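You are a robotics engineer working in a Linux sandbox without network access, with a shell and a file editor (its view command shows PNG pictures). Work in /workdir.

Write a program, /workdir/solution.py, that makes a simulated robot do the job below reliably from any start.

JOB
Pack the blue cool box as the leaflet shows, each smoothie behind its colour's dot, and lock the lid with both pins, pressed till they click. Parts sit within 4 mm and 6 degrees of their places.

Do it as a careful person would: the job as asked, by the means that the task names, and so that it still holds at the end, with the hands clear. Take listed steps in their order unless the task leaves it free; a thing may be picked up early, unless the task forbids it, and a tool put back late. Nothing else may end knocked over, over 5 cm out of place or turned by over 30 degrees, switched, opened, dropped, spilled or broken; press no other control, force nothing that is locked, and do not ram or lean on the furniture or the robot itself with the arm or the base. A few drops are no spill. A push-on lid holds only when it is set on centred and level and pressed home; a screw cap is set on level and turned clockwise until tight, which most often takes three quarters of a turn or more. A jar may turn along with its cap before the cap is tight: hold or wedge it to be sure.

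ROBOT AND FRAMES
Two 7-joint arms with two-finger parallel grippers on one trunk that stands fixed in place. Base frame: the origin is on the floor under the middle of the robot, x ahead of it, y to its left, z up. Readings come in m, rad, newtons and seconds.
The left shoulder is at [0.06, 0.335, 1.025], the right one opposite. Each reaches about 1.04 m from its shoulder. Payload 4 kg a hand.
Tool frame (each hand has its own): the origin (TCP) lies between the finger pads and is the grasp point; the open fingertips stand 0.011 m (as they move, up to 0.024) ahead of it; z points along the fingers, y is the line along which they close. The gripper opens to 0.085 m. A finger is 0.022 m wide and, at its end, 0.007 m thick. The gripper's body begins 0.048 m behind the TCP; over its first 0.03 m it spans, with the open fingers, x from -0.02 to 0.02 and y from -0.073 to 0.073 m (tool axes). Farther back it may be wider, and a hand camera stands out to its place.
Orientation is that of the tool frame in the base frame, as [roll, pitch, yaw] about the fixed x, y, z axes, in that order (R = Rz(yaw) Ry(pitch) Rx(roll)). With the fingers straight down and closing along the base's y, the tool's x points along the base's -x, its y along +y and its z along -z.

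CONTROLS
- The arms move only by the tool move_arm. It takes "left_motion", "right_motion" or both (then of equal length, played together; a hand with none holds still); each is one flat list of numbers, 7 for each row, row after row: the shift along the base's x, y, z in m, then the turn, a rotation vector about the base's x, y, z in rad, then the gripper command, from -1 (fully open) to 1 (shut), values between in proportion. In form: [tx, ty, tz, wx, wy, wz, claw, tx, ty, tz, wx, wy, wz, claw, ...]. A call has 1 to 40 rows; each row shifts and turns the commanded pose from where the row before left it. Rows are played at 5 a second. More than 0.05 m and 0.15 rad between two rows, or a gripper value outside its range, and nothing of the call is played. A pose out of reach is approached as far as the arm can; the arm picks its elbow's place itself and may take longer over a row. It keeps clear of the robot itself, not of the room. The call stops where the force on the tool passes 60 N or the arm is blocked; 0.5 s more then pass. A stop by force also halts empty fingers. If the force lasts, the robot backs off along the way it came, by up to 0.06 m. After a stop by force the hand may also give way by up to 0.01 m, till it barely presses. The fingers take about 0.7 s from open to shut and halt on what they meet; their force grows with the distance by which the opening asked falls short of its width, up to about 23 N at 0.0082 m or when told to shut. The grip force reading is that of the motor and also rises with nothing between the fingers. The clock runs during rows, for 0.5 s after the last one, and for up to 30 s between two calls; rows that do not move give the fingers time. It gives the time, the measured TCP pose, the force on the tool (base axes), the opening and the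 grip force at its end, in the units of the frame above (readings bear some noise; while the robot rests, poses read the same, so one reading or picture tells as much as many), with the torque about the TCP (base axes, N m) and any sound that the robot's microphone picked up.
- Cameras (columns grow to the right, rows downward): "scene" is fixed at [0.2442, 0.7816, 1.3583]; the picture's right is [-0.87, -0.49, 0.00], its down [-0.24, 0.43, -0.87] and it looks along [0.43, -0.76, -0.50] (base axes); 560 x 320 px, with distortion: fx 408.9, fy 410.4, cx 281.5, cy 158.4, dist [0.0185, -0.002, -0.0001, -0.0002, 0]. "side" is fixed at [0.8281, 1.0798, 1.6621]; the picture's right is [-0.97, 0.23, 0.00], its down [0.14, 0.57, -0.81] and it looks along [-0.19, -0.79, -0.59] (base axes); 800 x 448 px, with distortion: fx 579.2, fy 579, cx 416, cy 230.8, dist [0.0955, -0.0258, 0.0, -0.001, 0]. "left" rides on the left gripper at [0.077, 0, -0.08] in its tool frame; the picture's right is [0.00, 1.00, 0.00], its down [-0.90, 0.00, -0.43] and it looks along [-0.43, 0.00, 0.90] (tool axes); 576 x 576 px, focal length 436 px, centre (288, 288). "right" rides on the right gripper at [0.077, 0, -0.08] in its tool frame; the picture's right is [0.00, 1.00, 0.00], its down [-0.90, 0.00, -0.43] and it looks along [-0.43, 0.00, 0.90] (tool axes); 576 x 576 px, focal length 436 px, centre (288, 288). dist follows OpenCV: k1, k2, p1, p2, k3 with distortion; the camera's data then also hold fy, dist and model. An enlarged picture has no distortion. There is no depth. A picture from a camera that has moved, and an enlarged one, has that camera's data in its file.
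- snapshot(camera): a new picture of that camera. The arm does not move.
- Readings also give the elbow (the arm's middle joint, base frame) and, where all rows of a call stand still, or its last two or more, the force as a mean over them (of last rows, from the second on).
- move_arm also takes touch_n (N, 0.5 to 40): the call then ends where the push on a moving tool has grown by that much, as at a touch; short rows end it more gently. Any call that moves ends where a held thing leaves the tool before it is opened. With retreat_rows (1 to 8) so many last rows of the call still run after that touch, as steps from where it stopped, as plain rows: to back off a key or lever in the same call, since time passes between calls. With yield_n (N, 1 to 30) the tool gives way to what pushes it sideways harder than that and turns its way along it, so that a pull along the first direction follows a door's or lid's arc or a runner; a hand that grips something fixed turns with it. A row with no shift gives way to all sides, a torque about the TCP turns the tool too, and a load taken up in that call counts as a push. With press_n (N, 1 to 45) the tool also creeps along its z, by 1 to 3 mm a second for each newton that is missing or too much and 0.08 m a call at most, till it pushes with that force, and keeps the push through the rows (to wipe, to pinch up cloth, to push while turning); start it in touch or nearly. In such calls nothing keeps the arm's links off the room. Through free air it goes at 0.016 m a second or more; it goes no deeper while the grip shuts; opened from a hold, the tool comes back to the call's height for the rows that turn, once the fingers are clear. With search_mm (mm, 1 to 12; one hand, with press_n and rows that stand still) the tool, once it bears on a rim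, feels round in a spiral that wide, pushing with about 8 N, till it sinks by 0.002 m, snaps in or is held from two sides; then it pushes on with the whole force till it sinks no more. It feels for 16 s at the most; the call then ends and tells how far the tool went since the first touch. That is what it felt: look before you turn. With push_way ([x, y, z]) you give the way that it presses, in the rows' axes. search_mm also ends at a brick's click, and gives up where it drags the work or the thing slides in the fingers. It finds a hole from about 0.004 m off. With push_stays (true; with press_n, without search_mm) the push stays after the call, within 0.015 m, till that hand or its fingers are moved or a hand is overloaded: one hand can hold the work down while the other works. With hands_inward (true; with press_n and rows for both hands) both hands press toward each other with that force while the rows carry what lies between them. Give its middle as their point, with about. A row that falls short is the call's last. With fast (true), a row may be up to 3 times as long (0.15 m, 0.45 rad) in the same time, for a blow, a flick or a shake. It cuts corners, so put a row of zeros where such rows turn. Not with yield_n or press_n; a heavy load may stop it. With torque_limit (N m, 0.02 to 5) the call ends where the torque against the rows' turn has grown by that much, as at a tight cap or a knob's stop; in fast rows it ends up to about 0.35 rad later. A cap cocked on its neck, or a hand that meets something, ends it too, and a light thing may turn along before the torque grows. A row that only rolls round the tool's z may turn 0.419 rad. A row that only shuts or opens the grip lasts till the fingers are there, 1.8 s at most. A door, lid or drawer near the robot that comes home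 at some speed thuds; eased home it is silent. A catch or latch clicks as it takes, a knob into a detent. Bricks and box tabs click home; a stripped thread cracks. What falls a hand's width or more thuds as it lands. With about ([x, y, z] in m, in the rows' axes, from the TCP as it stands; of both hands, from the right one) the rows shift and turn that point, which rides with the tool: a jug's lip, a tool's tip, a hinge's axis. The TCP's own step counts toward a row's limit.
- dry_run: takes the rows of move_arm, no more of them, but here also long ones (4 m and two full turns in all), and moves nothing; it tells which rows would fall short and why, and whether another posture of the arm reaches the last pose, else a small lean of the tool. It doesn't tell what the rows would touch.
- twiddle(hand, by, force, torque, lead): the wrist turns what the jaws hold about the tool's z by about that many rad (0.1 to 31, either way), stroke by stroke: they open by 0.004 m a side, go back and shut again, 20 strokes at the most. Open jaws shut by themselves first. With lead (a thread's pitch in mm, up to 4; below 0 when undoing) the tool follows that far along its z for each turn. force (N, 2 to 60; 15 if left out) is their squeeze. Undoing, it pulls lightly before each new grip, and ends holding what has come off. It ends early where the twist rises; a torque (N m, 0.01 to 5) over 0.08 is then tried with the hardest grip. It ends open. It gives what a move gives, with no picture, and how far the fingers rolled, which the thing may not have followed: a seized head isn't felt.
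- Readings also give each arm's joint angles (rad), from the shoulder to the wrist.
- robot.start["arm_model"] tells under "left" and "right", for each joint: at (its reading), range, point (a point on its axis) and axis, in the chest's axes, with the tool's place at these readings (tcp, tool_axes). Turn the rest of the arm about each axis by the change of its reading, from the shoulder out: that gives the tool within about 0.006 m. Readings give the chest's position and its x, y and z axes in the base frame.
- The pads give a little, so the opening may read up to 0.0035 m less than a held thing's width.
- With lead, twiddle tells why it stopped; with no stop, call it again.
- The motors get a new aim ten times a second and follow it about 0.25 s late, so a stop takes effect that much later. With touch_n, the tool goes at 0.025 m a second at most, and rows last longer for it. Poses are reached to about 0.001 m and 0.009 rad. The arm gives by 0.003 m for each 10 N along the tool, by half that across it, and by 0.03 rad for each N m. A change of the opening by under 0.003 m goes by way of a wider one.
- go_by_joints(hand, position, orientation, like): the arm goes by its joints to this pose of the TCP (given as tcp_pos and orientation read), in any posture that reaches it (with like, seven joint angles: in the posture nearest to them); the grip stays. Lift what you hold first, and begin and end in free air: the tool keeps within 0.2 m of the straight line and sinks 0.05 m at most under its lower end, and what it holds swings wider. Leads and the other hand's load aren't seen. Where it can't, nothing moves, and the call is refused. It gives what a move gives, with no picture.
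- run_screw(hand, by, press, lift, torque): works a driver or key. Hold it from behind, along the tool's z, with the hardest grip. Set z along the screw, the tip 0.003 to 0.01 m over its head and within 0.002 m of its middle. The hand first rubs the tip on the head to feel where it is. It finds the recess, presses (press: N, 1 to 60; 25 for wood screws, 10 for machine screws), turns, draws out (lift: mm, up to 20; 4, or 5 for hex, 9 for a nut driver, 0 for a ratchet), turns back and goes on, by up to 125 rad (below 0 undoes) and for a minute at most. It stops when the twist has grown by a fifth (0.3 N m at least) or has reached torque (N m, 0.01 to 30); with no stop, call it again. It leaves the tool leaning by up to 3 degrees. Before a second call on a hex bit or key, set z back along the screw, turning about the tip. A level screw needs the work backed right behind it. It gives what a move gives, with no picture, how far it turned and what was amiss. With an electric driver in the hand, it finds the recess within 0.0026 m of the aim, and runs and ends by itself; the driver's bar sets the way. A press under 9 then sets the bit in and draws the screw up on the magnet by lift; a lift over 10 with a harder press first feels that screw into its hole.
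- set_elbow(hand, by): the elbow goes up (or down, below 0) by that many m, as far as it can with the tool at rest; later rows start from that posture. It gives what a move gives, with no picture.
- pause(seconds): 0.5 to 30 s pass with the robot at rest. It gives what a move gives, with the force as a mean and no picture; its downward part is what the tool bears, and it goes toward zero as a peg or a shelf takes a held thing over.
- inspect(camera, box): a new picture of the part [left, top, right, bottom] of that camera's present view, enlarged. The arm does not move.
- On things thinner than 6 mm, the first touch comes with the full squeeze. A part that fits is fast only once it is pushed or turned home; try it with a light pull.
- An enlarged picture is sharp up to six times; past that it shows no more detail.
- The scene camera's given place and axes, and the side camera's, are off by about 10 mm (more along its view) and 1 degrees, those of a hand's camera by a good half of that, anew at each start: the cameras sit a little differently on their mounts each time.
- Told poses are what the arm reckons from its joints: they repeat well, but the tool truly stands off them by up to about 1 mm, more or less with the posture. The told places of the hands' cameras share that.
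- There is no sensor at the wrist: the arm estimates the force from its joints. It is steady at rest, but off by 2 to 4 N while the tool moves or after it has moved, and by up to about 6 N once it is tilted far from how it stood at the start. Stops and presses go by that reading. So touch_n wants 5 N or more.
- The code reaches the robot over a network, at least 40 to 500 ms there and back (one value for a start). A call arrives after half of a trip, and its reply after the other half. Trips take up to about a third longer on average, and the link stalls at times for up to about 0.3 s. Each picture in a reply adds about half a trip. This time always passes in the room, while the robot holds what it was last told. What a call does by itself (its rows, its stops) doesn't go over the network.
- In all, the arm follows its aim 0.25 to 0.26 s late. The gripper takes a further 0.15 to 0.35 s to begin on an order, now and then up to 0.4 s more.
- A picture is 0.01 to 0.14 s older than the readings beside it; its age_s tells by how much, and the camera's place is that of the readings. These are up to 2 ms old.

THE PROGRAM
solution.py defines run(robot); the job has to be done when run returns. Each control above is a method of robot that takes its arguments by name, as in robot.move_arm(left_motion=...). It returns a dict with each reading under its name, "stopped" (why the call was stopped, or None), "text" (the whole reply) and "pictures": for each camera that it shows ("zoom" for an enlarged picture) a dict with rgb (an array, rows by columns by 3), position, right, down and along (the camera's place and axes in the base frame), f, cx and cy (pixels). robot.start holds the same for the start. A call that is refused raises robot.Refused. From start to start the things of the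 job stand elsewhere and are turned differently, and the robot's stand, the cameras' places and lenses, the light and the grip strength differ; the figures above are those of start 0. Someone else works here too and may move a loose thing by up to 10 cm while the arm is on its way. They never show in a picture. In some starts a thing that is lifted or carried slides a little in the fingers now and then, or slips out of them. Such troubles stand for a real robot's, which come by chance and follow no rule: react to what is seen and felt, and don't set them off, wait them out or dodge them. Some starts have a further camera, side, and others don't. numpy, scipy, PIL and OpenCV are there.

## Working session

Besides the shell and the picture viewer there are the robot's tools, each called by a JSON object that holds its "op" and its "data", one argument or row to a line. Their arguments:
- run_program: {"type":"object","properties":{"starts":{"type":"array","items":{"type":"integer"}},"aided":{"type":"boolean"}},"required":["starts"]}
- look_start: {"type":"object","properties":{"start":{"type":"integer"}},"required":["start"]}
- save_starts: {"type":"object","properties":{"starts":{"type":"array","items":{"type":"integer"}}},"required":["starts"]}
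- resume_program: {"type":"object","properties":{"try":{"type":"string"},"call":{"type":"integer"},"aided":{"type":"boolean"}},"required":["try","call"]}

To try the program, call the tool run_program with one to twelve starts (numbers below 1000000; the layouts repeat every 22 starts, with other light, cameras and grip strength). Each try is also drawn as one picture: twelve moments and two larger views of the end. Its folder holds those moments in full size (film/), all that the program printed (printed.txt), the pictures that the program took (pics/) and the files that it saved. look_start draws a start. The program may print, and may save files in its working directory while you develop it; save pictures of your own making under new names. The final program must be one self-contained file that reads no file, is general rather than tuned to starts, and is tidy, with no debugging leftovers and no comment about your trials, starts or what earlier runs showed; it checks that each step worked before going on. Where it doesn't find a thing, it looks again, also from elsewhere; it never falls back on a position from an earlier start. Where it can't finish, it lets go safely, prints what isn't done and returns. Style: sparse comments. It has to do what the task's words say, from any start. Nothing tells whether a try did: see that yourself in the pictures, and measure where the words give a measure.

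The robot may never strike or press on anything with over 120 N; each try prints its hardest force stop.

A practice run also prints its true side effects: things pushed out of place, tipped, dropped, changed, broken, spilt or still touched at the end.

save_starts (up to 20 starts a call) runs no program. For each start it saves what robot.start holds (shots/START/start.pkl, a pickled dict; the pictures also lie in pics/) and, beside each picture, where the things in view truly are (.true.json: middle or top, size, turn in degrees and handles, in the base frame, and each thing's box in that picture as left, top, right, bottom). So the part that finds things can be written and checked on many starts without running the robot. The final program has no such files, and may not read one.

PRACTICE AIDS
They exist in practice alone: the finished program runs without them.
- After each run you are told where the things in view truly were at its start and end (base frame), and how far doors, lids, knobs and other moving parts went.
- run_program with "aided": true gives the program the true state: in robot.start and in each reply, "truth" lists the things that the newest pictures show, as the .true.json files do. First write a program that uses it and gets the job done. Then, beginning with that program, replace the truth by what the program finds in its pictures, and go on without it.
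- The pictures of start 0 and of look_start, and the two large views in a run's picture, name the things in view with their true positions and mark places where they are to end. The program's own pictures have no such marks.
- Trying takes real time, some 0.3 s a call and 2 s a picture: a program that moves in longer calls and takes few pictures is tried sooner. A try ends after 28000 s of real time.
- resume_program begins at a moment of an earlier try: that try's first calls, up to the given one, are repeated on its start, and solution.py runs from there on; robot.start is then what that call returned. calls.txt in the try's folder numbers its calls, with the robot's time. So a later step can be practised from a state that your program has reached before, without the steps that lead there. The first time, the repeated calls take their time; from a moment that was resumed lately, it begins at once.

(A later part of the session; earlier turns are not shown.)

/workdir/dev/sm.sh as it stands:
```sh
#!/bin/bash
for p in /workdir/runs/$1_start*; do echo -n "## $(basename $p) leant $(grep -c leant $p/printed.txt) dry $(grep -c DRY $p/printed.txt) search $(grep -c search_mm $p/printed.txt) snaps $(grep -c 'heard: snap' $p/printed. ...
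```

```bash
cd /workdir && cat src/c_vision.py src/d_arm.py
```

```text
# Vision. Colours are told by the logs of red and blue over green, and of green over white.

COLOURS = {
    'blue': lambda r, b, light: ramp(b - np.maximum(r, 0), 0.04, 0.16) * ramp(b + 0.65 * r, 0.0, 0.05),
    'cyan': lambda r, b, light: ramp(r, 0.0, -0.08) * ramp(b + 0.65 * r, 0.05, 0.0) * ramp(r + b, -0.5, -0.4),
    'green': lambda r, b, light: ramp(r, 0.0, -0.08) * ramp(r + b, -0.33, -0.48),
    'yellow': lambda r, b, light: ramp(b, -0.42, -0.62) * ramp(r, 0.0, 0.08) * ramp(r, 0.38, 0.28),
    'orange': lambda r, b, light: ramp(r, 0.28, 0.42) * ramp(b + 0.45 * r, -0.03, -0.15),
    'red': lambda r, b, light: ramp(r, 0.35, 0.6) * ramp(b + 0.45 * r, -0.15, -0.03) * ramp(b - 0.15 * r, 0.1, 0.0),
    'purple': lambda r, b, light: ramp(r + b, 0.1, 0.28) * ramp(r, 0.08, 0.18) * ramp(b - 0.35 * r, -0.28, -0.16),
    'wood': lambda r, b, light: ramp(abs(b + 0.27), 0.12, 0.06),
    'white': lambda r, b, light: ramp(np.hypot(r, b), 0.17, 0.09) * ramp(light, -1.1, -0.7),
}


class View:
    def __init__(self, picture, arm, hands):
        self.arm, self.hands = arm, hands
        self.rgb = picture['rgb'].astype(np.float32)
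        self.f = picture['f']
        self.centre = np.array([picture['cx'], picture['cy']]) - 0.5
        self.told = shift(picture['position']) @ frame(picture['right'], picture['down'], picture['along'])
        self.masks = {}

    @property
    def pose(self):
        return self.told @ self.arm.mount

    def mask(self, colour):
        if colour not in self.masks:
            balanced = cv2.GaussianBlur(self.rgb, (0, 0), 0.8) / self.arm.white
            r, g, b = np.moveaxis(np.log(balanced + 0.024), 2, 0)
            self.masks[colour] = COLOURS[colour](r - g, b - g, g).astype(np.float32)
        return self.masks[colour]

    def pixels(self, points):
        return points[..., :2] / np.maximum(points[..., 2:], 0.005) * self.f + self.centre

    def project(self, points):
        return self.pixels(at(inv(self.pose), points))

    def shows(self, uv):
        return np.all((uv > 3) & (uv < np.array(self.rgb.shape[1::-1]) - 4), -1)

    def values(self, image, points):
        """The image's values at the points, zero where they are out of the picture."""
        uv = self.project(points)
        shown = self.shows(uv)
        values = np.zeros(shown.shape + image.shape[2:], np.float32)
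        u, v = np.round(uv[shown]).astype(int).T
        values[shown] = image[v, u]
        return values


def sample(image, uv):
    uv = uv.astype(np.float32)
    return cv2.remap(image, uv[..., 0], uv[..., 1], cv2.INTER_LINEAR, borderMode=cv2.BORDER_REPLICATE)


def match_edges(view, seen, covers, colour, points, ways, reach):
    """Looks across each model edge for the place where the colour ends."""
    local = at(seen, points)
    uv = view.pixels(local)
    shown = view.shows(uv) & (local[:, 2] > 0.02)
    shown &= ~hidden(at(view.pose), at(view.pose, local), np.vstack([view.hands, *covers]))
    points, uv, depth = points[shown], uv[shown], local[shown, 2]
    if not len(points):
        return points, uv, uv, 0
    out = unit(view.pixels(at(seen, points + 1e-4 * ways[shown])) - uv)[:, ::-1] * [-1, 1]
    window = np.maximum(2.0, reach * view.f / depth)[:, None]
    blur = max(1.0, view.f / 1200)
    apart = int(4 * blur)
    half = int(2 * window.max()) + 2 * apart
    steps = np.arange(-half, half + 1) / 2
    line = uv[:, None] + steps[None, :, None] * out[:, None]
    slope = 2 * blur * norm(gaussian_filter1d(sample(view.rgb, line), 1.5 * blur, axis=1, order=1))
    member = sample(view.mask(colour), line)
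    ends = np.roll(member, apart, 1) - np.roll(member, -apart, 1)
    peak = (slope >= np.roll(slope, 1, 1)) & (slope > np.roll(slope, -1, 1)) & (slope > 3)
    usable = peak & (ends > 0.4) & (abs(steps) <= window) & view.shows(line)
    score = usable * ends * np.sqrt(slope) * np.exp(-0.5 * (steps / window) ** 2)
    rows = np.flatnonzero(score.max(1) > 0)
    k = score[rows].argmax(1)
    a, b, c = (slope[rows, k + d] for d in (-1, 0, 1))
    found = uv[rows] + out[rows] * (steps[k] + 0.25 * (a - c) / (a - 2 * b + c))[:, None]
    return points[rows], found, out[rows], len(points)


def fit(terms, spread, reach):
    """Fits small pose changes so that model edges lie on picture edges that are at most reach away.

    A term is (view, edges, covers, seen); seen maps the changes to the model's pose in the camera's
    frame. spread gives each change's likely size, in mm and degrees. Returns the changes and, for
    each term, how many of its edge points agree and how many are in sight.
    """
    spread = np.array(spread) * np.repeat([MM, DEG], 3)
    free = np.flatnonzero(spread)
    x = np.zeros(len(free))

    def changes(x):
        full = np.zeros(spread.size)
        full[free] = x
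        return [shift(v[:3]) @ turn(*v[3:]) for v in full.reshape(spread.shape) * spread]

    def errors(x):
        moved = changes(x)
        return np.concatenate([((view.pixels(at(seen(*moved), points)) - found) * out).sum(1)
                               for (view, _, _, seen), (points, found, out) in zip(terms, matches)])

    for window in np.geomspace(reach, 0.0012, 3 + int(reach / 0.004)):
        matches, shown, scale = [], [], []
        for view, edges, covers, seen in terms:
            T = seen(*changes(x))
            *lists, counts = zip(*(match_edges(view, T, covers, *edge, window) for edge in edges(at(inv(T)))))
            matches.append([np.vstack(values) for values in lists])
            shown.append(sum(counts))
            scale.append(np.maximum(0.6, 0.3 * window * view.f / at(T, matches[-1][0])[:, 2]))
        scale = np.concatenate(scale)
        error = errors(x)
        J = np.column_stack([(errors(x + 0.01 * e) - error) / 0.01 for e in np.eye(len(x))])
        for _ in range(5):
            weighted = J.T / (scale ** 2 + error ** 2) / 4
            x = x - np.linalg.solve(weighted @ J + np.eye(len(x)), weighted @ error + x)
            error = errors(x)
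    owner = np.repeat(range(len(terms)), [len(points) for points, _, _ in matches])
    return changes(x), np.bincount(owner[abs(error) < 2.5 * scale], minlength=len(terms)), np.array(shown)


Guess = namedtuple('Guess', 'edges pose pivot spread covers')
Match = namedtuple('Match', 'pose share points')


def track(views, guesses, reach):
    """Better poses for the guesses, in the first view's terms, and how much of each outline is seen."""
    def seen(v, g):
        back, pivot = inv(views[v].pose), guesses[g].pivot
        local = inv(pivot) @ guesses[g].pose
        return lambda *change: back @ change[v] @ pivot @ change[len(views) + g] @ local

    slack = [0] + [0.5 if view.arm is views[0].arm else 1.5 for view in views[1:]]
    terms = [(view, guess.edges, guess.covers, seen(v, g))
             for g, guess in enumerate(guesses) for v, view in enumerate(views)]
    changes, *counts = fit(terms, [[s, s, s, 0, 0, 0] for s in slack] + [g.spread for g in guesses], reach)
    agree, shown = np.reshape(counts, (2, len(guesses), -1)).sum(2)
    return [Match(g.pivot @ change @ inv(g.pivot) @ g.pose, points / max(most, 15), points)
            for g, change, points, most in zip(guesses, changes[len(views):], agree, shown)]


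def likeliest(views, guess, changes, reach):
    """The guess, or where one of the changes round its pivot leads if that fits clearly better."""
    best, least = guess, track(views, [guess], reach)[0].share + 0.07
    for change in changes if least < 0.92 else ():
        moved = guess._replace(pose=guess.pivot @ change @ inv(guess.pivot) @ guess.pose)
        pose, share, _ = track(views, [moved], reach)[0]
        if share > least:
            best, least = guess._replace(pose=pose), share
    return best


def refine(views, part, spread, reach, covers=()):
    """Tracks one part; spread is taken round its middle, along its heading, length and the vertical."""
    guess = Guess(part.kind.edges, part.pose, shift(part.middle) @ turn(z=heading(part.pose)), spread, covers)
    match = track(views, [guess], reach)[0]
    return Part(part.kind, match.pose), match


def box_guess(box, play):
    return Guess(box_edges, box, raised(box, RIM), [play, play, 0.5, 0, 0, play / 3], ())


def spot_rectangle(view, colour, half, height):
    """The rough pose of a level rectangle at that height which has the colour all round it, or None."""
    eye, ahead = at(view.pose), view.pose[:3, 2]
    middle = eye + ahead * (height - eye[2]) / ahead[2]
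    size = int(norm(half) / 0.002) + 110
    grid = np.stack(np.mgrid[-size:size + 1, -size:size + 1, 0:1], -1)[:, :, 0] * 0.002
    member = view.values(view.mask(colour), grid + middle)
    best, pose = 0.35, None
    for yaw in np.arange(-80, 81, 2) * DEG:
        out = (abs(at(turn(z=-yaw), grid[100:-100, 100:-100])[..., :2]) - half).max(2)
        ring, inside = (out > 0) & (out < 0.008), (out < 0) & (out > -0.012)
        template = (ring / ring.sum() - inside / inside.sum()).astype(np.float32)
        _, score, _, (j, i) = cv2.minMaxLoc(cv2.matchTemplate(member, template, cv2.TM_CCORR))
        if score > best:
            best, pose = score, shift(grid[size - 100 + i, size - 100 + j] + middle) @ turn(z=yaw)
    return pose


def spot_box(view, table):
    rim = spot_rectangle(view, 'blue', (0.055, 0.108), table + RIM)
    return None if rim is None else raised(rim, -RIM)


def calibrate(arm, sightings, play):
    """Fits the camera's seat on the hand to views of the box; a sighting is a rough pose and its views.

    Returns the box's pose in the last sighting, or None where the views don't agree.
    """
    def seen(view, box, k, v):
        back = inv(view.told)
        return lambda mount, level, *change: inv(mount) @ back @ level @ box @ change[k] @ change[-1 - v]

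    shots = [(view, box, k) for k, (box, views) in enumerate(sightings) for view in views]
    terms = [(shot[0], box_edges, (), seen(*shot, v)) for v, shot in enumerate(shots)]
    spread = [[5, 5, 5, 0.5, 0.5, 0.5], [0, 0, play, 0, 0, 0]] + [[play, play, 0, 0, 0, play / 3]] * len(sightings)
    spread += [[0.4, 0.4, 0.4, 0.05, 0.05, 0.05]] * len(shots)
    (mount, level, *change), agree, shown = fit(terms, spread, 0.02)
    if np.any(agree < 0.4 * shown):
        return None
    arm.mount = mount
    box, views = sightings[-1]
    box = level @ box @ change[len(sightings) - 1]
    liner = at(box, rim_line(53.8, 106.7)[0])
    whites = np.vstack([view.values(view.rgb, liner) for view in views])
    arm.white = np.median(whites[whites.any(1)], 0)
    return box


def likeness(kind, view, spots, turns):
    """How well the kind's shape, in each of the turns, matches its colour round each of the spots."""
    middle = spots.mean(0)
    half, cell = 24, kind.radius / 19
    size = half + int(norm(spots - middle).max() / cell * 1.2) + 2
    centre = view.project(middle)
    pitch = cell * view.f / at(inv(view.pose), middle)[2]
    grid = np.stack(np.meshgrid(*[np.arange(-size, size + 1)] * 2), -1)
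    patch = sample(cv2.GaussianBlur(view.mask(kind.colour), (0, 0), pitch / 3), centre + grid * pitch)
    places = (view.project(spots)[None] - centre) / pitch + size - half
    scores = []
    for R in turns:
        seen = inv(view.pose) @ shift(middle) @ R @ shift(-kind.middle)
        shape = np.zeros((6 * half + 3,) * 2, np.float32)
        for colour, corners in kind.layers(at(inv(seen)))[::-1]:
            uv = 3 * ((view.pixels(at(seen, corners)) - centre) / pitch + half) + 1.5
            cv2.fillConvexPoly(shape, cv2.convexHull(uv.astype(np.int32)), float(colour == kind.colour))
        halo = cv2.dilate(shape, np.ones((13, 13), np.uint8)) - shape
        template = shape / max(shape.sum(), 1) - halo / max(halo.sum(), 1)
        template = 9 * cv2.resize(template, (2 * half + 1,) * 2, interpolation=cv2.INTER_AREA)
        scores.append(sample(cv2.matchTemplate(patch, template, cv2.TM_CCORR), places)[0])
    return np.array(scores)


def rough_poses(kind, views, centre, known, fallen):
    """Likely poses of the kind round a place on the table, upright or fallen, outside the known solids."""
    across = np.arange(-0.24, 0.24, 0.005 if fallen else 0.003)
    levels = np.arange(0, 0.17, 0.006) if fallen else [kind.middle[2] + 0.006]
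    spots = np.stack(np.meshgrid(across, across, levels), -1).reshape(-1, 3) + centre
    hits = sum(view.values(cv2.dilate(view.mask(kind.colour), np.ones((7, 7))), spots) > 0.7 for view in views)
    spots, hits = spots[hits >= 2], hits[hits >= 2]
    new = ~within(spots, known, 0.006)
    spots, hits = spots[new], hits[new]
    if fallen:
        is_slab = kind in (SHORT, LONG, ICE)
        tips, rolls = (range(10, 91, 20), range(0, 180, 30)) if is_slab else (range(10, 180, 20), [0])
        turns = [turn(z=yaw * DEG) @ turn(y=tip * DEG) @ turn(x=roll * DEG)
                 for yaw, tip, roll in product(range(0, 360, 12), tips, rolls) if tip != 90 or not roll]
    else:
        turns = [turn(z=yaw * DEG) for yaw in range(0, 1 if kind.is_round else 180, 4)]
    groups = np.unique(np.floor(spots / 0.06), axis=0, return_inverse=True)[1].ravel()
    found = []
    for group in np.argsort(-np.bincount(groups, hits - 1.9))[:10 if fallen else 30]:
        near = spots[groups == group]
        scores = np.mean([likeness(kind, view, near, turns) for view in views], 0)
        for k in np.argsort(-scores.max(1))[:3 if fallen else 1]:
            found.append((scores[k].max(), shift(near[scores[k].argmax()]) @ turns[k] @ shift(-kind.middle)))
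    return [pose for score, pose in sorted(found, key=lambda f: -f[0])[:8] if score > 0.25]


def straightened(part):
    """Takes a slight tilt for none, and gives a round part's free turn a level y axis."""
    kind, axis = part.kind, part.pose[:3, 2]
    if tilt(part.pose) < (8 if kind.is_round else 2) * DEG:
        R = turn(z=0 if kind.is_round else heading(part.pose))
    elif kind.is_round:
        R = turn(z=np.arctan2(axis[1], axis[0])) @ turn(y=tilt(part.pose))
    else:
        return part
    return Part(kind, shift(part.middle) @ R @ shift(-kind.middle))


def lookalikes(part, kinds):
    """What else a flat part could be: the same a little off or turned in its plane, or the other divider."""
    centre = part.kind.pieces[0][1][:, 2].max() / 2 * UP
    flips = (0,) if part.kind is LID else (0, 90, 180, 270)
    changes = [shift(0, y * MM, 0) @ turn(x=flip * DEG) for y in (-26, 0, 26) for flip in flips]
    for s in (-1, 1):
        changes += [shift(0, s * 0.013, 0), shift(0, 0, s * 0.008), turn(y=s * 6 * DEG)]
    return [Part(kind, part.pose @ about(centre, change)) for kind in kinds for change in changes
            if kind.colour == part.kind.colour and not kind.is_round]


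def find_parts(kinds, views, centre, known, fallen):
    """The parts of these kinds that the views show round a place on the table, the surest first."""
    def fitted(part, others=()):
        covers = [known, *(other.solids for other in others)]
        if part.stands and part.kind.stand is not None:
            covers.append(part.pose @ part.kind.stand)
        tip = 12 if not part.stands else 1 if part.kind.is_round else 4
        return refine(views, part, [8, 8, 8, tip, tip, 8], 0.008, covers)

    def merit(found):
        part, match = found
        return match.points * (match.share + 0.15 * (tilt(part.pose) < (5 if part.kind.is_round else 9) * DEG))

    def improved(part, others):
        best, last = fitted(part, others), 0
        while best[1].share < 0.88 and merit(best) > 1.05 * last:
            last = merit(best)
            guesses = [guess for guess in lookalikes(best[0], kinds) if fallen or guess.stands]
            best = max([best] + [fitted(guess, others) for guess in guesses], key=merit)
        return best

    def is_possible(part, others):
        alike = np.vstack([BOX[:0], *(other.solids for other in others if other.kind.colour == part.kind.colour)])
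        sunk = part.corners[:, 2].min() < centre[2] - 0.008 or clearance(part.solids, known) < -0.015
        return not sunk and not within(part.middle[None], alike, 0.012)[0]

    def is_borne(part):
        support = np.vstack([known, *(other.solids for other in parts if other is not part)])
        return part.corners[:, 2].min() < centre[2] + 0.035 or clearance(part.solids, support) < 0.008

    rough = [Part(kind, pose) for kind in kinds for lying in {False, fallen}
             for pose in rough_poses(kind, views, centre, known, lying)]
    likely, parts = {}, []
    for part, match in sorted(map(fitted, rough), key=merit, reverse=True):
        if match.share > 0.3 and is_possible(part, likely):
            likely[part] = match.share
    for part in list(likely):
        del likely[part]
        part, match = improved(part, parts + [other for other, share in likely.items() if share > 0.5])
        whole = any(view.shows(view.project(part.corners)).mean() > 0.9 for view in views)
        if match.share > 0.45 and match.points > 25 and whole and is_possible(part, parts):
            parts.append(straightened(part))
    return [part for part in parts if is_borne(part)]


# The arms

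class Arm:
    def __init__(self, robot, name):
        self.robot, self.name = robot, name
        self.side = 1 if name == 'left' else -1
        self.shoulder = np.array([0.06, 0.33 * self.side, 1.025])
        self.reply = robot.start
        self.claw = -1.0
        self.other = None
        self.held = None
        self.origin = None
        self.clicks = 0
        self.misses = []
        self.mount = np.eye(4)
        self.white = np.array([190.0, 170.0, 148.0], np.float32)
        self.first = View(robot.start['pictures'][name], self, None)
        self.camera = inv(self.pose) @ self.first.told

    def read(self, key):
        return np.array(self.reply[f'{self.name}_{key}'], float)

    @property
    def pose(self):
        T = shift(self.read('tcp_pos'))
        T[:3, :3] = Rotation.from_euler('xyz', self.read('orientation')).as_matrix()
        return T

    @property
    def gap(self):
        return float(np.clip(self.read('finger_gap'), 0, FULL_GAP))

    @property
    def solids(self):
        return self.pose @ hand(self.gap)

    @property
    def load(self):
        """The held part where it is now; held keeps it in the tool's frame."""
        return Part(self.held.kind, self.pose @ self.held.pose)

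    def stretch(self, T):
        return at(T, [0, 0, -HAND_LENGTH]) - self.shoulder

    def wrist(self, T):
        """The angles of the last three joints in a pose, with the elbow at its highest."""
        stretch = self.stretch(T)
        hinge = unit(np.cross(UP, stretch))
        bend = (norm(stretch) ** 2 + FOREARM ** 2 - UPPER_ARM ** 2) / (2 * norm(stretch) * FOREARM)
        forearm = at(turn(*hinge * np.arccos(np.clip(bend, -1, 1))), unit(stretch))
        R = np.array([np.cross(hinge, forearm), hinge, forearm]) @ T[:3, :3]
        return np.array([np.arctan2(R[1, 2], R[0, 2]), tilt(R), np.arctan2(-R[2, 1], R[2, 0])])

    def strain(self, *poses):
        """How awkward the first pose is; endless if any is out of reach."""
        if not all(0.28 < norm(self.stretch(T)) < WRIST_REACH for T in poses):
            return np.inf
        twist, bend, roll = abs(self.wrist(poses[0]))
        if twist > 2.3 or not 0.3 < bend < 1.95 or roll > 2.75:
            return np.inf
        return 1 + poses[0][2, 2] + 0.05 * roll ** 2 + 2 * max(0, 0.6 - bend)

    def doubt(self, T):
        """How much a pose is like those where the hand has failed."""
        return sum(np.exp(-np.sum(((T - miss) / [0.6, 0.6, 0.6, 0.03]) ** 2)) for miss in self.misses)

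    def drawn_in(self, T, spare=0.0):
        """The pose, shifted level toward the shoulder as far as it takes to reach it."""
        x, y, z = self.stretch(T)
        excess = np.hypot(x, y) - np.sqrt(max((WRIST_REACH - spare) ** 2 - z ** 2, 0))
        return shift(-max(excess, 0) * unit(np.array([x, y, 0]))) @ T

    def rows(self, goals, step):
        """Rows through the goals; the hand rolls the way round that its joints allow."""
        rows, here = [], self.pose
        for goal in goals:
            tip = swing(here[:3, 2], goal[:3, 2])
            roll = heading(inv(turn(*tip) @ here) @ goal)
            expected = (self.wrist(goal) - self.wrist(here)) @ [0.6, 0, 1]
            roll += 2 * np.pi * round((expected - roll) / (2 * np.pi))
            way = at(goal) - at(here)
            n = int(max(norm(way) / step, np.hypot(roll, norm(tip)) / 0.14)) + 1
            turns = [turn(*(tip * k / n)) @ turn(*(here[:3, 2] * roll * k / n)) for k in range(n + 1)]
            rows += [np.r_[way / n, rotvec(b @ inv(a))] for a, b in zip(turns, turns[1:])]
            here = goal
        return rows

    def motion(self, rows):
        return {f'{self.name}_motion': [float(v) for row in rows for v in (*row, self.claw)]}

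    def rehearse(self, rows):
        while len(rows) > 40:
            pairs = zip(rows[::2], rows[1::2] + [np.zeros(6)])
            rows = [np.r_[a[:3] + b[:3], rotvec(turn(*b[3:]) @ turn(*a[3:]))] for a, b in pairs]
        return self.robot.dry_run(**self.motion(rows))['text']

    def play(self, rows, **options):
        """False if the rows were stopped or fell short."""
        for k in range(0, len(rows), 40):
            self.reply = self.robot.move_arm(**self.motion(rows[k:k + 40]), **options)
            self.clicks += any(sound in self.reply['text'] for sound in ('snap', 'click'))
            if self.held and (self.gap < 0.0012 or 'left the tool' in self.reply['text']):
                name, self.held = self.held.kind.name, None
                raise Trouble(f'the {name} slipped out of the {self.name} hand')
            if self.reply['stopped'] or 'out of reach' in self.reply['text']:
                return False
        return True

    def move(self, *goals, step=0.03, **options):
        return self.play(self.rows(goals, step), **options)

    def raise_elbow(self):
        """Keeps the elbow over the line from shoulder to wrist, clear of walls and of the other arm."""
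        axis = unit(self.stretch(self.pose))
        out = self.read('elbow') - self.shoulder
        out -= axis * (out @ axis)
        sag = norm(out) * norm(axis[:2]) - out[2]
        if sag > 0.008:
            self.reply = self.robot.set_elbow(hand=self.name, by=float(min(sag + 0.01, 0.2)))

    def travel(self, goal, level, step=0.04):
        """Goes up to the level, across and down to the goal; False if the arm can't."""
        if not self.held:
            self.raise_elbow()
        here = self.pose
        goals = [raised(here, 0.02)] if here[2, 3] < level - 0.02 else []
        goals += [self.drawn_in(raised(T, max(0, level - T[2, 3]))) for T in (here, goal)] + [goal]
        rows = self.rows(goals, step)
        verdict = self.rehearse(rows)
        if 'fall short' not in verdict:
            return self.play(rows)
        if 'another posture' not in verdict or self.strain(self.drawn_in(goal, 0.001)) == np.inf:
            return False
        self.move(*goals[:-3], self.drawn_in(raised(goals[-3], 0.06)), step=step)
        return self.change_posture(self.drawn_in(raised(goals[-2], 0.06), 0.01)) and self.move(*goals[-2:], step=step)

    def change_posture(self, goal):
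        angles = Rotation.from_matrix(goal[:3, :3]).as_euler('xyz')
        x, y, _ = self.stretch(goal)
        like = np.r_[np.arctan2(-y, x), 0.5, 0, 1.4, self.wrist(goal)]
        try:
            self.reply = self.robot.go_by_joints(hand=self.name, position=at(goal).tolist(),
                                                 orientation=angles.tolist(), like=like.tolist())
        except self.robot.Refused:
            return False
        return not self.reply['stopped']

    def grip(self, gap):
        self.claw = 1 - 2 * min(gap, FULL_GAP) / FULL_GAP
        self.play([np.zeros(6)] * 2)

    def let_go(self):
        self.held = None
        self.grip(self.gap + 0.008)

    def look(self, points=None):
        """A picture, enlarged to the given points if there are any."""
        hands = np.vstack([self.solids, self.other.solids])
        if points is None:
            return View(self.robot.snapshot(camera=self.name)['pictures'][self.name], self, hands)
        uv = self.first.pixels(at(inv(self.pose @ self.camera @ self.mount), points))
        size = len(self.first.rgb)
        half = int(np.clip(np.ptp(uv, axis=0).max() / 2 + 15, size / 12, size / 2))
        u, v = np.clip((uv.min(0) + uv.max(0)) / 2, half, size - half).astype(int).tolist()
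        reply = self.robot.inspect(camera=self.name, box=[u - half, v - half, u + half, v + half])
        return View(reply['pictures']['zoom'], self, hands)

    def aimed(self, point, distance, facing):
        """The tool pose, turned like facing, whose camera has the point in the middle of its picture."""
        return shift(point - at(facing @ self.camera, distance * UP)) @ facing
```

```bash
cd /workdir && ls runs runs/* | head -80; cat dev/mk.sh dev/p1.py dev/drop.py dev/s2.sh dev/g.sh; ls dev old
```

```text
runs:
003_start0
004_start0
005_start0
005_start18
006_start0
007_start1
007_start10
007_start11
007_start15
007_start16
007_start2
007_start21
007_start3
007_start4
007_start5
007_start7
007_start8
008_start2
009_start2
010_start15
010_start2
011_start1
011_start11
011_start3
011_start5
011_start7
011_start8
012_start0
012_start11
012_start4
012_start7
013_start12
013_start13
013_start14
013_start17
013_start19
013_start20
013_start6
013_start9
014_start12
014_start19
014_start22
014_start23
014_start24
014_start25
014_start26
014_start27
015_start28
015_start29
015_start30
015_start31
015_start32
015_start33
015_start34
015_start35
015_start36
015_start37
015_start38
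015_start39
016_start0
016_start10
016_start11
016_start16
016_start18
016_start2
016_start4
016_start7
017_start1
017_start11
017_start16
017_start18
017_start2
017_start3
017_start4
017_start7

runs/003_start0:
calls.txt
film
#!/bin/bash
cd /workdir; cat src/*.py $@ dev/wrap.py > solution.py; python3 -c "import ast;ast.parse(open('solution.py').read())"

SEED=3; FRAC=(.5,.95); PROB=dict(divider=.3,pack=.5,smoothie=.25,lid=.5,pin=.4)


import random as _rd
_drop=dict(done=set(),rng=None)
def HOOK(s,name,kw,tag):
    """Test only: opens the hand part-way through the first carry of some parts."""
    j=s.job
    if _drop['rng'] is None: _drop['rng']=_rd.Random(int(s.start['pictures']['left']['rgb'].sum())+SEED)
    R=_drop['rng']
    if name!='move_arm' or tag!='line_up/carry' or len(j.todo) in _drop['done']: return None
    _drop['done'].add(len(j.todo))
    if R.random()>PROB.get(j.todo[0].kind.name.split()[-1],0): return None
    key=[k for k in kw if 'motion' in k][0]; rows=np.reshape(kw[key],(-1,7))
    n=max(2,int(len(rows)*R.uniform(*FRAC)))
    rows=np.vstack([rows,np.zeros((9,7))])[:n+4]; rows[n:,6]=-1
    print('INJECTED DROP',j.todo[0].kind.name,n)
    r=dict(s._r.move_arm(**{key:rows.ravel().tolist()})); r['text']+='\nleft the tool'
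    return r
def _do(self):
    self.set_up(); skipped=0
    while self.todo:
        _drop['lost']=0
        if not any(self.pack_next() for _ in range(7) if _drop['lost']<2):
            print('SKIPPED',self.todo.pop(0).kind.name); skipped+=1; self.loose=[]
            return
    self.post(self.worker)
Job.do=_do
_pick=Job.pick
def w(self,place):
    try: return _pick(self,place)
    except Trouble as t:
        _drop['lost']+=str(t).startswith('no '); raise
Job.pick=w
#!/bin/bash
/workdir/dev/sm.sh $1 | sed -E 's/NO GRIP [a-z ]*\[[^|]*/NG/g; s/fingers (did not get|met something at) the/\1/g; s/(DROP [a-z ]+[0-9]+)\|[a-z ]+ slipped/\1/g; s/The cool box.*//; s/leant 0 //; s/DID //g' | cut -c1-900
#!/bin/bash
# g.sh RUN from-regex [nlines]: grips, looks and failures after a line
awk "/$2/{f=1} f" /workdir/runs/$1/printed.txt | grep -E -e '^=====' -e '^the ' -e '^no ' -e '^NO GRIP' -e '^DID' -e '^INJ' -e '^SKIP' -e '^Stop' -e 'TRACK (take|hand_over|line_up/measure.*tilt|draw)' -e 'take t ' -e 'reach_for t.*stopped' -e 'drag t.*_n' -e DRY -e 'limit' -e 'insert t.*_n' -e 'set_down t' -e 'out of reach' | sed -E -e 's/\] \[-?[0-9.]+, -?[0-9.]+, -?[0-9.]+\] F/] F/; s/  */ /g; s/\[ /[/g; s/ \((left|right) hand\): the force on the tool changed.*/ TOUCH/; s/; the commanded.*//; s/; looking again.//; s/ t [0-9.]+ / /; s/true tilt/T/; s/ (divider|smoothie|pack)//; s/TRACK //; s/moved (\[[^]]*\] \[[^]]*\]) .*tilt ([0-9.]+) yaw ([-0-9.]+) \|/moved \1 t\2 y\3/' | cut -c1-190 | head -${3:-40}
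dev:
a.png
b.png
base.py
cal.pkl
col.pkl
collect1.py
collect2.py
drop.py
e1.py
e2.py
e3.py
e4.py
ed.py
env.py
ev.sh
fit1.py
g.sh
hand.py
m.png
m.py
mk.sh
mont.py
p1.py
s2.sh
sm.sh
summ.py
t1.py
t10.py
t11.py
t12.py
t13.py
t14.py
t15.py
t16.py
t17.py
t18.py
t19.py
t2.py
t20.py
t21.py
t3.py
t4.py
t5.py
t6.py
t7.py
t8.py
t9.py
truth.py
u.py
v2.py
v3.py
vis.py
white.pkl
wrap.py
x0.npy

old:
a_core.py
src_012
src_014
src_015
```

```bash
cd /workdir && dev/g.sh 017_start4 'INJECTED' 45; cat dev/wrap.py
```

```text
INJECTED DROP short 17
the short slipped out of the left hand
===== left short [0.594 -0.046 0.871] tilt 42.8 yaw -89.4 | err [1.9 -1.5 -1.8] T 43 yaw 1.0 grip [0. 0. 79.] [-0. -0. -1.] [0.003 0.016 0. 0. ]
 take/reach_for [29] share 0.97 moved [0. -2.3 0. ] [-0. -0. -0.1] t42.8 y-89.4 err [-0.4 -1.5 -1.8] T 43 yaw 1.0
 #112 l take [0.5631, -0.0468, 0.9017] F [-1.2, -0.7, 1.1] gap 0.0029 
 line_up/measure [30, 31] share 0.82 moved [-1.1 0.1 0.3] [0.2 0.6 -0.1] t0.8 y90.4 err [1.1 -0.1 -1.1] T 0 yaw -179.0
 #119 l insert [0.5878, -0.0454, 0.832] F [-1.0, 0.3, 1.0] gap 0.0029 {'touch_n': 6} ["stopped in row 23 TOUCH
===== left short [0.587 0.326 0.783] tilt 3.1 yaw -1.9 | err [1.7 -0.3 -1.6] T 3 yaw -92.0 grip [-3. 0. 79.] [0.16 -0. -0.99] [0.003 0.019 0.438 -9. ]
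 take/reach_for [35] share 1.00 moved [0. -0.4 0. ] [0. -0. -0.] t3.1 y-1.9 err [1.7 -0.7 -1.6] T 3 yaw -92.0
 #136 l take [0.5811, 0.3241, 0.8258] F [-7.4, 1.0, 3.0] gap 0.0036 
 line_up/measure [36, 37] share 0.92 moved [2. -0. 0.2] [0.2 0.4 -0.2] t1.6 y-89.2 err [0.7 -0.9 -1.8] T 2 yaw -179.0
 #143 l insert [0.5834, 0.0073, 0.8312] F [-1.1, 0.9, 4.8] gap 0.0029 {'touch_n': 6} 
===== left long [0.539 0.26 0.784] tilt 3.4 yaw -2.0 | err [1.1 -0.3 -1. ] T 3 yaw -92.0 grip [0. 0. 79.] [-0. -0. -1.] [0.003 0.016 0. 0. ]
 take/reach_for [41] share 0.85 moved [-0.1 -0.6 0. ] [0. 0. -0.3] t3.4 y-2.3 err [0.9 -1. -1. ] T 3 yaw -92.0
 #160 l take [0.541, 0.2581, 0.8259] F [-1.0, 0.0, 2.7] gap 0.0029 
INJECTED DROP long 9
the long slipped out of the left hand
===== left long [0.601 0.046 0.856] tilt 61.5 yaw -21.9 | err [1.3 -1.4 -1.5] T 62 yaw -112.0 grip [0. 7. 78.] [-0. -0.42 -0.91] [0.003 0.016 0.05 0. ]
 take/reach_for [52] share 0.91 moved [-1.1 -3.5 0. ] [0. -0. 0.1] t61.5 y-21.8 err [-1. -4.2 -1.5] T 62 yaw -112.0
 #200 l take [0.586, 0.013, 0.8803] F [0.3, -2.4, 0.2] gap 0.0029 
 line_up/measure [53, 54] share 0.82 moved [-4.6 -0.4 1.7] [0. -0.3 0.1] t0.2 y0.9 err [0.5 -1.1 -1.1] T 0 yaw -89.0
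 #207 l insert [0.585, -0.015, 0.8367] F [1.2, 0.6, 1.8] gap 0.0029 {'touch_n': 6} ["stopped in row 24 TOUCH
===== left ice [0.633 0.188 0.798] tilt 0.0 yaw 177.9 | err [0.9 -1. -1.3] T 0 yaw -2.0 grip [6. -0. 117.] [-0.1 0. -0.99] [0.016 0.03 0.12 0. ]
 take/reach_for [58] share 0.93 moved [-0. -0.1 0. ] [0. 0. -0.] t0.0 y177.9 err [0.9 -0.9 -1.3] T 0 yaw -2.0
 #226 l take [0.6261, 0.1877, 0.8637] F [-2.1, 1.1, 3.1] gap 0.0161 
INJECTED DROP ice 10
the ice slipped out of the left hand
===== left ice [0.638 0.324 0.798] tilt 0.0 yaw 178.1 | err [1.7 -0.9 -1.2] T 0 yaw -2.0 grip [6. -0. 117.] [-0.1 0. -0.99] [0.016 0.03 0.12 0. ]
 take/reach_for [81] share 0.89 moved [0.1 0.4 0. ] [0. 0. -0.3] t0.0 y177.8 err [1.7 -1.3 -1.2] T 0 yaw -2.0
 #305 l take [0.6314, 0.3241, 0.8638] F [-1.5, 2.2, 1.5] gap 0.0161 
 line_up/measure [82, 83] share 0.90 moved [-0.7 -0.3 -0.3] [0.2 0.2 -0.1] t0.4 y90.8 err [0.6 -0.3 -0.8] T 0 yaw -89.0
 #312 l insert [0.5863, -0.1074, 0.8688] F [-0.9, -1.1, 3.4] gap 0.0161 {'touch_n': 6} 
no ice was found
no ice was found
no ice was found
no ice was found
no ice was found
no ice was found
no ice was found
SKIPPED ice

import pickle as _pk, traceback as _tb, time as _tm, sys as _sys
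KINDS={'short divider':SHORT,'long divider':LONG,'ice pack':ICE,'cool box lid':LID,'locking pin':PIN,**{k.name+' bottle':k for k in SMOOTHIES}}
np.set_printoptions(suppress=True,linewidth=200)
NOTES=[]; _R=[None]; HOOK=globals().get('HOOK')
def _centre(p): return at(p.pose,(p.kind.corners.min(0)+p.kind.corners.max(0))/2-(.002*UP if p.kind is LID else 0))
def _err(p):
    s=f"{p.kind.name} {np.round(_centre(p),3)} tilt {tilt(p.pose)/DEG:.1f} yaw {heading(p.pose)/DEG:.1f}"
    c=[t for tr in _R[0].truths[::-1] for t in tr if KINDS.get(t['name']) is p.kind]
    if not c: return s
    t=min(c,key=lambda t:norm(t['centre']-_centre(p)))
    return s+f" | err {np.round((_centre(p)-t['centre'])*1000,1)} true tilt {t['tilt']} yaw {t['yaw']}"
def _where():
    f=_sys._getframe(2); out=[]
    while f:
        if isinstance(f.f_locals.get('self'),Job) and f.f_code.co_name not in('do','_do','pack_next','<genexpr>','next_place','bring','pick','looks','go','employ','<listcomp>','looks_down','w'): out.append(f.f_code.co_name)
        f=f.f_back
    return '/'.join(out[::-1])
class _Log:
    def __init__(s, robot):
        s._r=robot; s.start=robot.start; s.Refused=robot.Refused; s.log=[]; s.n=0; s.last=robot.start; s.truths=[]; s.job=None
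    def __getattr__(s,name):
        f=getattr(s._r,name)
        def call(**kw):
            tag=_where()
            r=HOOK(s,name,kw,tag) if HOOK else None
            r=r or f(**kw); s.n+=1
            if name in('snapshot','inspect'):
                s.truths=(s.truths+[r.get('truth') or []])[-3:]
                pic=list(r['pictures'].values())[0]
                s.log.append(dict(n=s.n,tag=tag,cam=kw['camera'],pic={k:v for k,v in pic.items() if k!='rgb'},read={k:v for k,v in s.last.items() if k not in('pictures','arm_model','truth','text')},truth=r.get('truth')))
                print(f'   #{s.n} pic{len(s.log)-1} {kw["camera"]} {tag}')
            elif name=='dry_run':
                if 'fall short' in r['text']: print(f'   #{s.n} DRY {tag}',r['text'][:300])
            else:
                s.last=r
                h='left' if 'left_motion' in kw or kw.get('hand')=='left' else 'right'
                extra=[l[:170] for l in r['text'].split('\n') if not l.startswith(('left_','right_','chest','time','hardest','stops so')) and 'joints allow' not in l]
                print(f'   #{s.n} {h[0]} {tag} t',r['time'],r[h+'_tcp_pos'],r[h+'_orientation'],'F',r[h+'_wrist_force'],'gap',r[h+'_finger_gap'],{k:v for k,v in kw.items() if 'motion' not in k} or '',extra or '')
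            return r
        return call
def _idx(views): return [v.idx for v in views]
def _patch(owner,name,after):
    f=owner[name] if isinstance(owner,dict) else getattr(owner,name)
    def w(*a,**k):
        r=f(*a,**k); after(r,*a,**k); return r
    owner.__setitem__(name,w) if isinstance(owner,dict) else setattr(owner,name,w)
def _a_look(r,arm,*a): r.idx=len(_R[0].log)-1
def _a_cal(r,arm,s,play):
    print('CAL',arm.name,np.round(at(arm.mount)*1000,1),np.round(rotvec(arm.mount)*1000,1),None if r is None else (np.round(at(r)*1000,1),round(heading(r)/DEG,2)),arm.white,[t['centre'] for tr in _R[0].truths for t in tr if t['name']=='blue cool box'][-1:])
    NOTES.append(('calin',arm.name,[(b,_idx(v)) for b,v in s],play))
    if r is not None: NOTES.extend([('cal',arm.name,arm.mount,r),('white',arm.name,arm.white)])
_depth=[0]
def _a_track(r,views,guesses,reach):
    if _depth[0]: return
    tag=_where()
    NOTES.append(('track',tag,_idx(views),[(getattr(getattr(g.edges,'__self__',None),'name','box'),*g[1:]) for g in guesses],reach,[tuple(m[:2]) for m in r]))
    for g,(pose,share,_) in zip(guesses,r):
        k=getattr(g.edges,'__self__',None); d=inv(g.pivot)@pose@inv(g.pose)@g.pivot
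        print(' TRACK',tag,_idx(views),f'share {share:.2f} moved',np.round(at(d)*1000,1),np.round(rotvec(d)/DEG,1),_err(Part(k,pose)) if k else f'box {np.round(at(pose),4)}')
_fp=find_parts
def find_parts(kinds,views,centre,known,fallen):
    _depth[0]=1; t=_tm.process_time(); r=_fp(kinds,views,centre,known,fallen); _depth[0]=0
    NOTES.append(('find',[k.name for k in kinds],_idx(views),centre,known,fallen,[(p.kind.name,p.pose) for p in r]))
    print('FIND',_idx(views),'fallen' if fallen else 'upright',f'{_tm.process_time()-t:.1f}s')
    for p in r: print(' FOUND',_err(p))
    return r
_lk=likeliest
def likeliest(views,guess,changes,reach):
    d=_depth[0]; _depth[0]=1; r=_lk(views,guess,changes,reach); _depth[0]=d
    if r is not guess and not d: m=inv(guess.pivot)@r.pose@inv(guess.pose)@guess.pivot; print('JUMP',np.round(at(m)*1000,1),np.round(rotvec(m)/DEG,1))
    return r
_patch(Arm,'look',_a_look); _patch(globals(),'calibrate',_a_cal); _patch(globals(),'track',_a_track)
_patch(Job,'choose',lambda r,job,place,parts:None if 'way_out' in _where() else print('=====',r[0].name,_err(r[1]),'grip',np.round(at(r[2].pose)*1000),np.round(r[2].pose[:3,2],2),np.round(r[2][1:],3)) if r else print('NO GRIP',parts and _err(parts[0])))
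_patch(Job,'is_seated',lambda r,job,place:print('SEATED',place.kind.name,r))
_patch(Job,'__init__',lambda r,job,robot:setattr(robot,'job',job))
for _n in('hand_over','drag','draw_nearer'): _patch(Job,_n,lambda r,*a,_n=_n:print('DID',_n))
_lg=Arm.let_go
def _let_go(arm):
    j=_R[0].job
    if arm.held and j.todo: print(' RELEASE',np.round(at(inv(j.box),at(arm.load.pose))*1000-at(j.todo[0].pose)*1000,1))
    _lg(arm)
Arm.let_go=_let_go
_run=run
def run(robot):
    L=_R[0]=_Log(robot); t=_tm.process_time()
    try: _run(L)
    except Exception: print(_tb.format_exc())
    finally:
        _pk.dump((L.log,NOTES),open('log.pkl','wb')); print('CPU',_tm.process_time()-t); print(' '*2500+'end')
```

```bash
cd /workdir && grep -n -E 'SEATED|pic[0-9]+ .*is_seated|INJECTED|FOUND|FIND' runs/017_start4/printed.txt | cut -c1-150 | head -70; ls runs/017_start4 runs/017_start4/film; cat dev/m.py
```

```text
57:FIND [15, 16, 17] upright 6.5s
58: FOUND lid [0.767 0.251 0.772] tilt 0.0 yaw -1.9 | err [ 2.1 -0.6 -0.2] true tilt 0 yaw -92.0
59: FOUND ice pack [0.637 0.324 0.798] tilt 0.0 yaw -2.0 | err [ 1.2 -0.9 -0.9] true tilt 0 yaw -2.0
60: FOUND long divider [0.539 0.26  0.784] tilt 3.2 yaw 178.0 | err [ 1.2 -0.2 -1.1] true tilt 3 yaw -92.0
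61: FOUND ice pack [0.633 0.188 0.798] tilt 0.0 yaw -2.0 | err [ 1.5 -0.9 -1.3] true tilt 0 yaw -2.0
62: FOUND short divider [0.587 0.326 0.784] tilt 3.1 yaw 178.1 | err [ 1.5 -0.1 -1.3] true tilt 3 yaw -92.0
63: FOUND short divider [0.582 0.19  0.783] tilt 3.4 yaw 178.0 | err [ 0.7  0.1 -1.5] true tilt 3 yaw -92.0
72:INJECTED DROP short divider 17
81:   #81 pic20 left is_seated
83:   #84 pic21 left is_seated
84:   #85 pic22 right is_seated/watch
86:SEATED short divider False
94:FIND [23, 24, 25] fallen 74.0s
95: FOUND lid [0.767 0.251 0.772] tilt 0.0 yaw -2.0 | err [ 1.2 -0.8 -0.3] true tilt 0 yaw -92.0
96: FOUND ice pack [0.637 0.324 0.798] tilt 0.0 yaw 177.9 | err [ 1.4 -1.  -1.2] true tilt 0 yaw -2.0
97: FOUND ice pack [0.633 0.188 0.797] tilt 0.0 yaw 177.9 | err [ 1.6 -1.1 -1.6] true tilt 0 yaw -2.0
98: FOUND long divider [0.539 0.26  0.784] tilt 3.4 yaw -2.0 | err [ 1.1 -0.3 -1. ] true tilt 3 yaw -92.0
99: FOUND short divider [0.587 0.326 0.783] tilt 3.1 yaw -1.9 | err [ 1.7 -0.3 -1.6] true tilt 3 yaw -92.0
107:FIND [26, 27, 28] fallen 33.1s
108: FOUND short divider [ 0.594 -0.046  0.871] tilt 42.8 yaw -89.4 | err [ 1.9 -1.5 -1.8] true tilt 43 yaw 1.0
109: FOUND pin [ 0.781 -0.262  0.766] tilt 0.0 yaw -0.0 | err [ 0.2 -0.4  0.3] true tilt 0 yaw -88.0
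110: FOUND green smoothie [ 0.68  -0.239  0.799] tilt 0.0 yaw -0.0 | err [ 1.4 -0.9 -0.4] true tilt 0 yaw -88.0
111: FOUND green smoothie [ 0.596 -0.242  0.798] tilt 0.0 yaw -0.0 | err [ 0.6 -0.6 -0.8] true tilt 0 yaw -88.0
133:   #125 pic32 left is_seated
135:   #128 pic33 left is_seated
136:   #129 pic34 right is_seated/watch
138:SEATED short divider True
160:   #149 pic38 left is_seated
162:   #152 pic39 left is_seated
163:   #153 pic40 right is_seated/watch
165:SEATED short divider True
175:INJECTED DROP long divider 9
184:   #170 pic43 left is_seated
186:   #173 pic44 left is_seated
187:   #174 pic45 right is_seated/watch
189:SEATED long divider False
196:FIND [46, 47, 48] fallen 53.4s
197: FOUND lid [0.767 0.251 0.772] tilt 0.0 yaw -2.0 | err [ 1.3 -0.7 -0.2] true tilt 0 yaw -92.0
198: FOUND ice pack [0.638 0.324 0.798] tilt 0.0 yaw -2.1 | err [ 1.6 -1.  -1. ] true tilt 0 yaw -2.0
199: FOUND ice pack [0.633 0.188 0.798] tilt 0.0 yaw 177.9 | err [ 0.9 -1.  -1.3] true tilt 0 yaw -2.0
207:FIND [49, 50, 51] fallen 40.3s
208: FOUND long divider [0.601 0.046 0.856] tilt 61.5 yaw -21.9 | err [ 1.3 -1.4 -1.5] true tilt 62 yaw -112.0
209: FOUND green smoothie [ 0.681 -0.238  0.799] tilt 0.0 yaw -0.0 | err [ 1.6 -0.5 -0.3] true tilt 0 yaw -88.0
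210: FOUND pin [ 0.781 -0.263  0.767] tilt 0.0 yaw -0.0 | err [ 0.3 -0.5  0.6] true tilt 0 yaw -88.0
211: FOUND green smoothie [ 0.596 -0.241  0.799] tilt 0.0 yaw -0.0 | err [ 0.5 -0.4 -0.2] true tilt 0 yaw -88.0
234:   #214 pic55 left is_seated
236:   #217 pic56 left is_seated
237:   #218 pic57 right is_seated/watch
239:SEATED long divider True
249:INJECTED DROP ice pack 10
257:   #234 pic60 left is_seated
259:   #237 pic61 left is_seated
260:   #238 pic62 right is_seated/watch
262:SEATED ice pack False
269:FIND [63, 64, 65] fallen 34.3s
270: FOUND lid [0.767 0.251 0.772] tilt 0.0 yaw 178.0 | err [ 1.3 -0.6 -0.2] true tilt 0 yaw -92.0
271: FOUND ice pack [0.638 0.324 0.798] tilt 0.0 yaw 178.1 | err [ 1.7 -0.9 -1.2] true tilt 0 yaw -2.0
278:FIND [66, 67, 68] fallen 33.7s
279: FOUND green smoothie [ 0.681 -0.239  0.798] tilt 0.0 yaw -0.0 | err [ 1.8 -0.9 -0.9] true tilt 0 yaw -88.0
287:FIND [69, 70, 71] fallen 23.9s
294:FIND [72, 73, 74] fallen 24.3s
302:FIND [75, 76, 77] fallen 25.9s
303: FOUND pin [ 0.785 -0.331  0.767] tilt 0.0 yaw -0.0 | err [1.8 0.9 0.5] true tilt 0 yaw -88.0
304: FOUND pin [ 0.782 -0.261  0.766] tilt 0.0 yaw -0.0 | err [1.1 1.  0.5] true tilt 0 yaw -88.0
305: FOUND yellow smoothie [ 0.684 -0.322  0.799] tilt 0.0 yaw -0.0 | err [ 1.1  0.9 -0. ] true tilt 0 yaw -88.0
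306: FOUND green smoothie [ 0.596 -0.24   0.799] tilt 0.0 yaw -0.0 | err [0.6 0.8 0.1] true tilt 0 yaw -88.0
307: FOUND yellow smoothie [ 0.599 -0.325  0.799] tilt 0.0 yaw -0.0 | err [ 1.1  0.6 -0. ] true tilt 0 yaw -88.0
308: FOUND purple smoothie [ 0.602 -0.411  0.798] tilt 0.0 yaw -0.0 | err [ 1.3  0.3 -0.6] true tilt 0 yaw -88.0
309: FOUND purple smoothie [ 0.688 -0.408  0.799] tilt 0.0 yaw -0.0 | err [ 1.8  0.4 -0.1] true tilt 0 yaw -88.0
317:FIND [78, 79, 80] fallen 1.2s
runs/017_start4:
calls.txt
film
film.png
log.pkl
pics
printed.txt
solution.py

runs/017_start4/film:
00_0s.png
01_56s.png
02_94s.png
03_187s.png
04_300s.png
05_512s.png
06_764s.png
07_1117s.png
08_1315s.png
09_1641s.png
10_2003s.png
11_2380s.png
# m.py cols scale RUN:i,j,k ... : montage over several runs
from u import *
import sys
ims=[]
for a in sys.argv[3:]:
    run,k=a.split(':'); log,_=load(run)
    for i in map(int,k.split(',')):
        im=(255*(cv2.imread(log[i]['file'])/255)**.8).astype(np.uint8); cv2.putText(im,f"{run[9:]}:{i} {log[i]['cam']} {log[i]['tag']}",(4,20),0,.7,(0,255,255),2); ims.append(im)
mont(ims,int(sys.argv[1]),sc=float(sys.argv[2]))
```

```bash
cd /workdir/dev && python3 m.py 4 0.6 017_start4:38,49,55,56,60,61,66,67
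```

```text
(no output)
```

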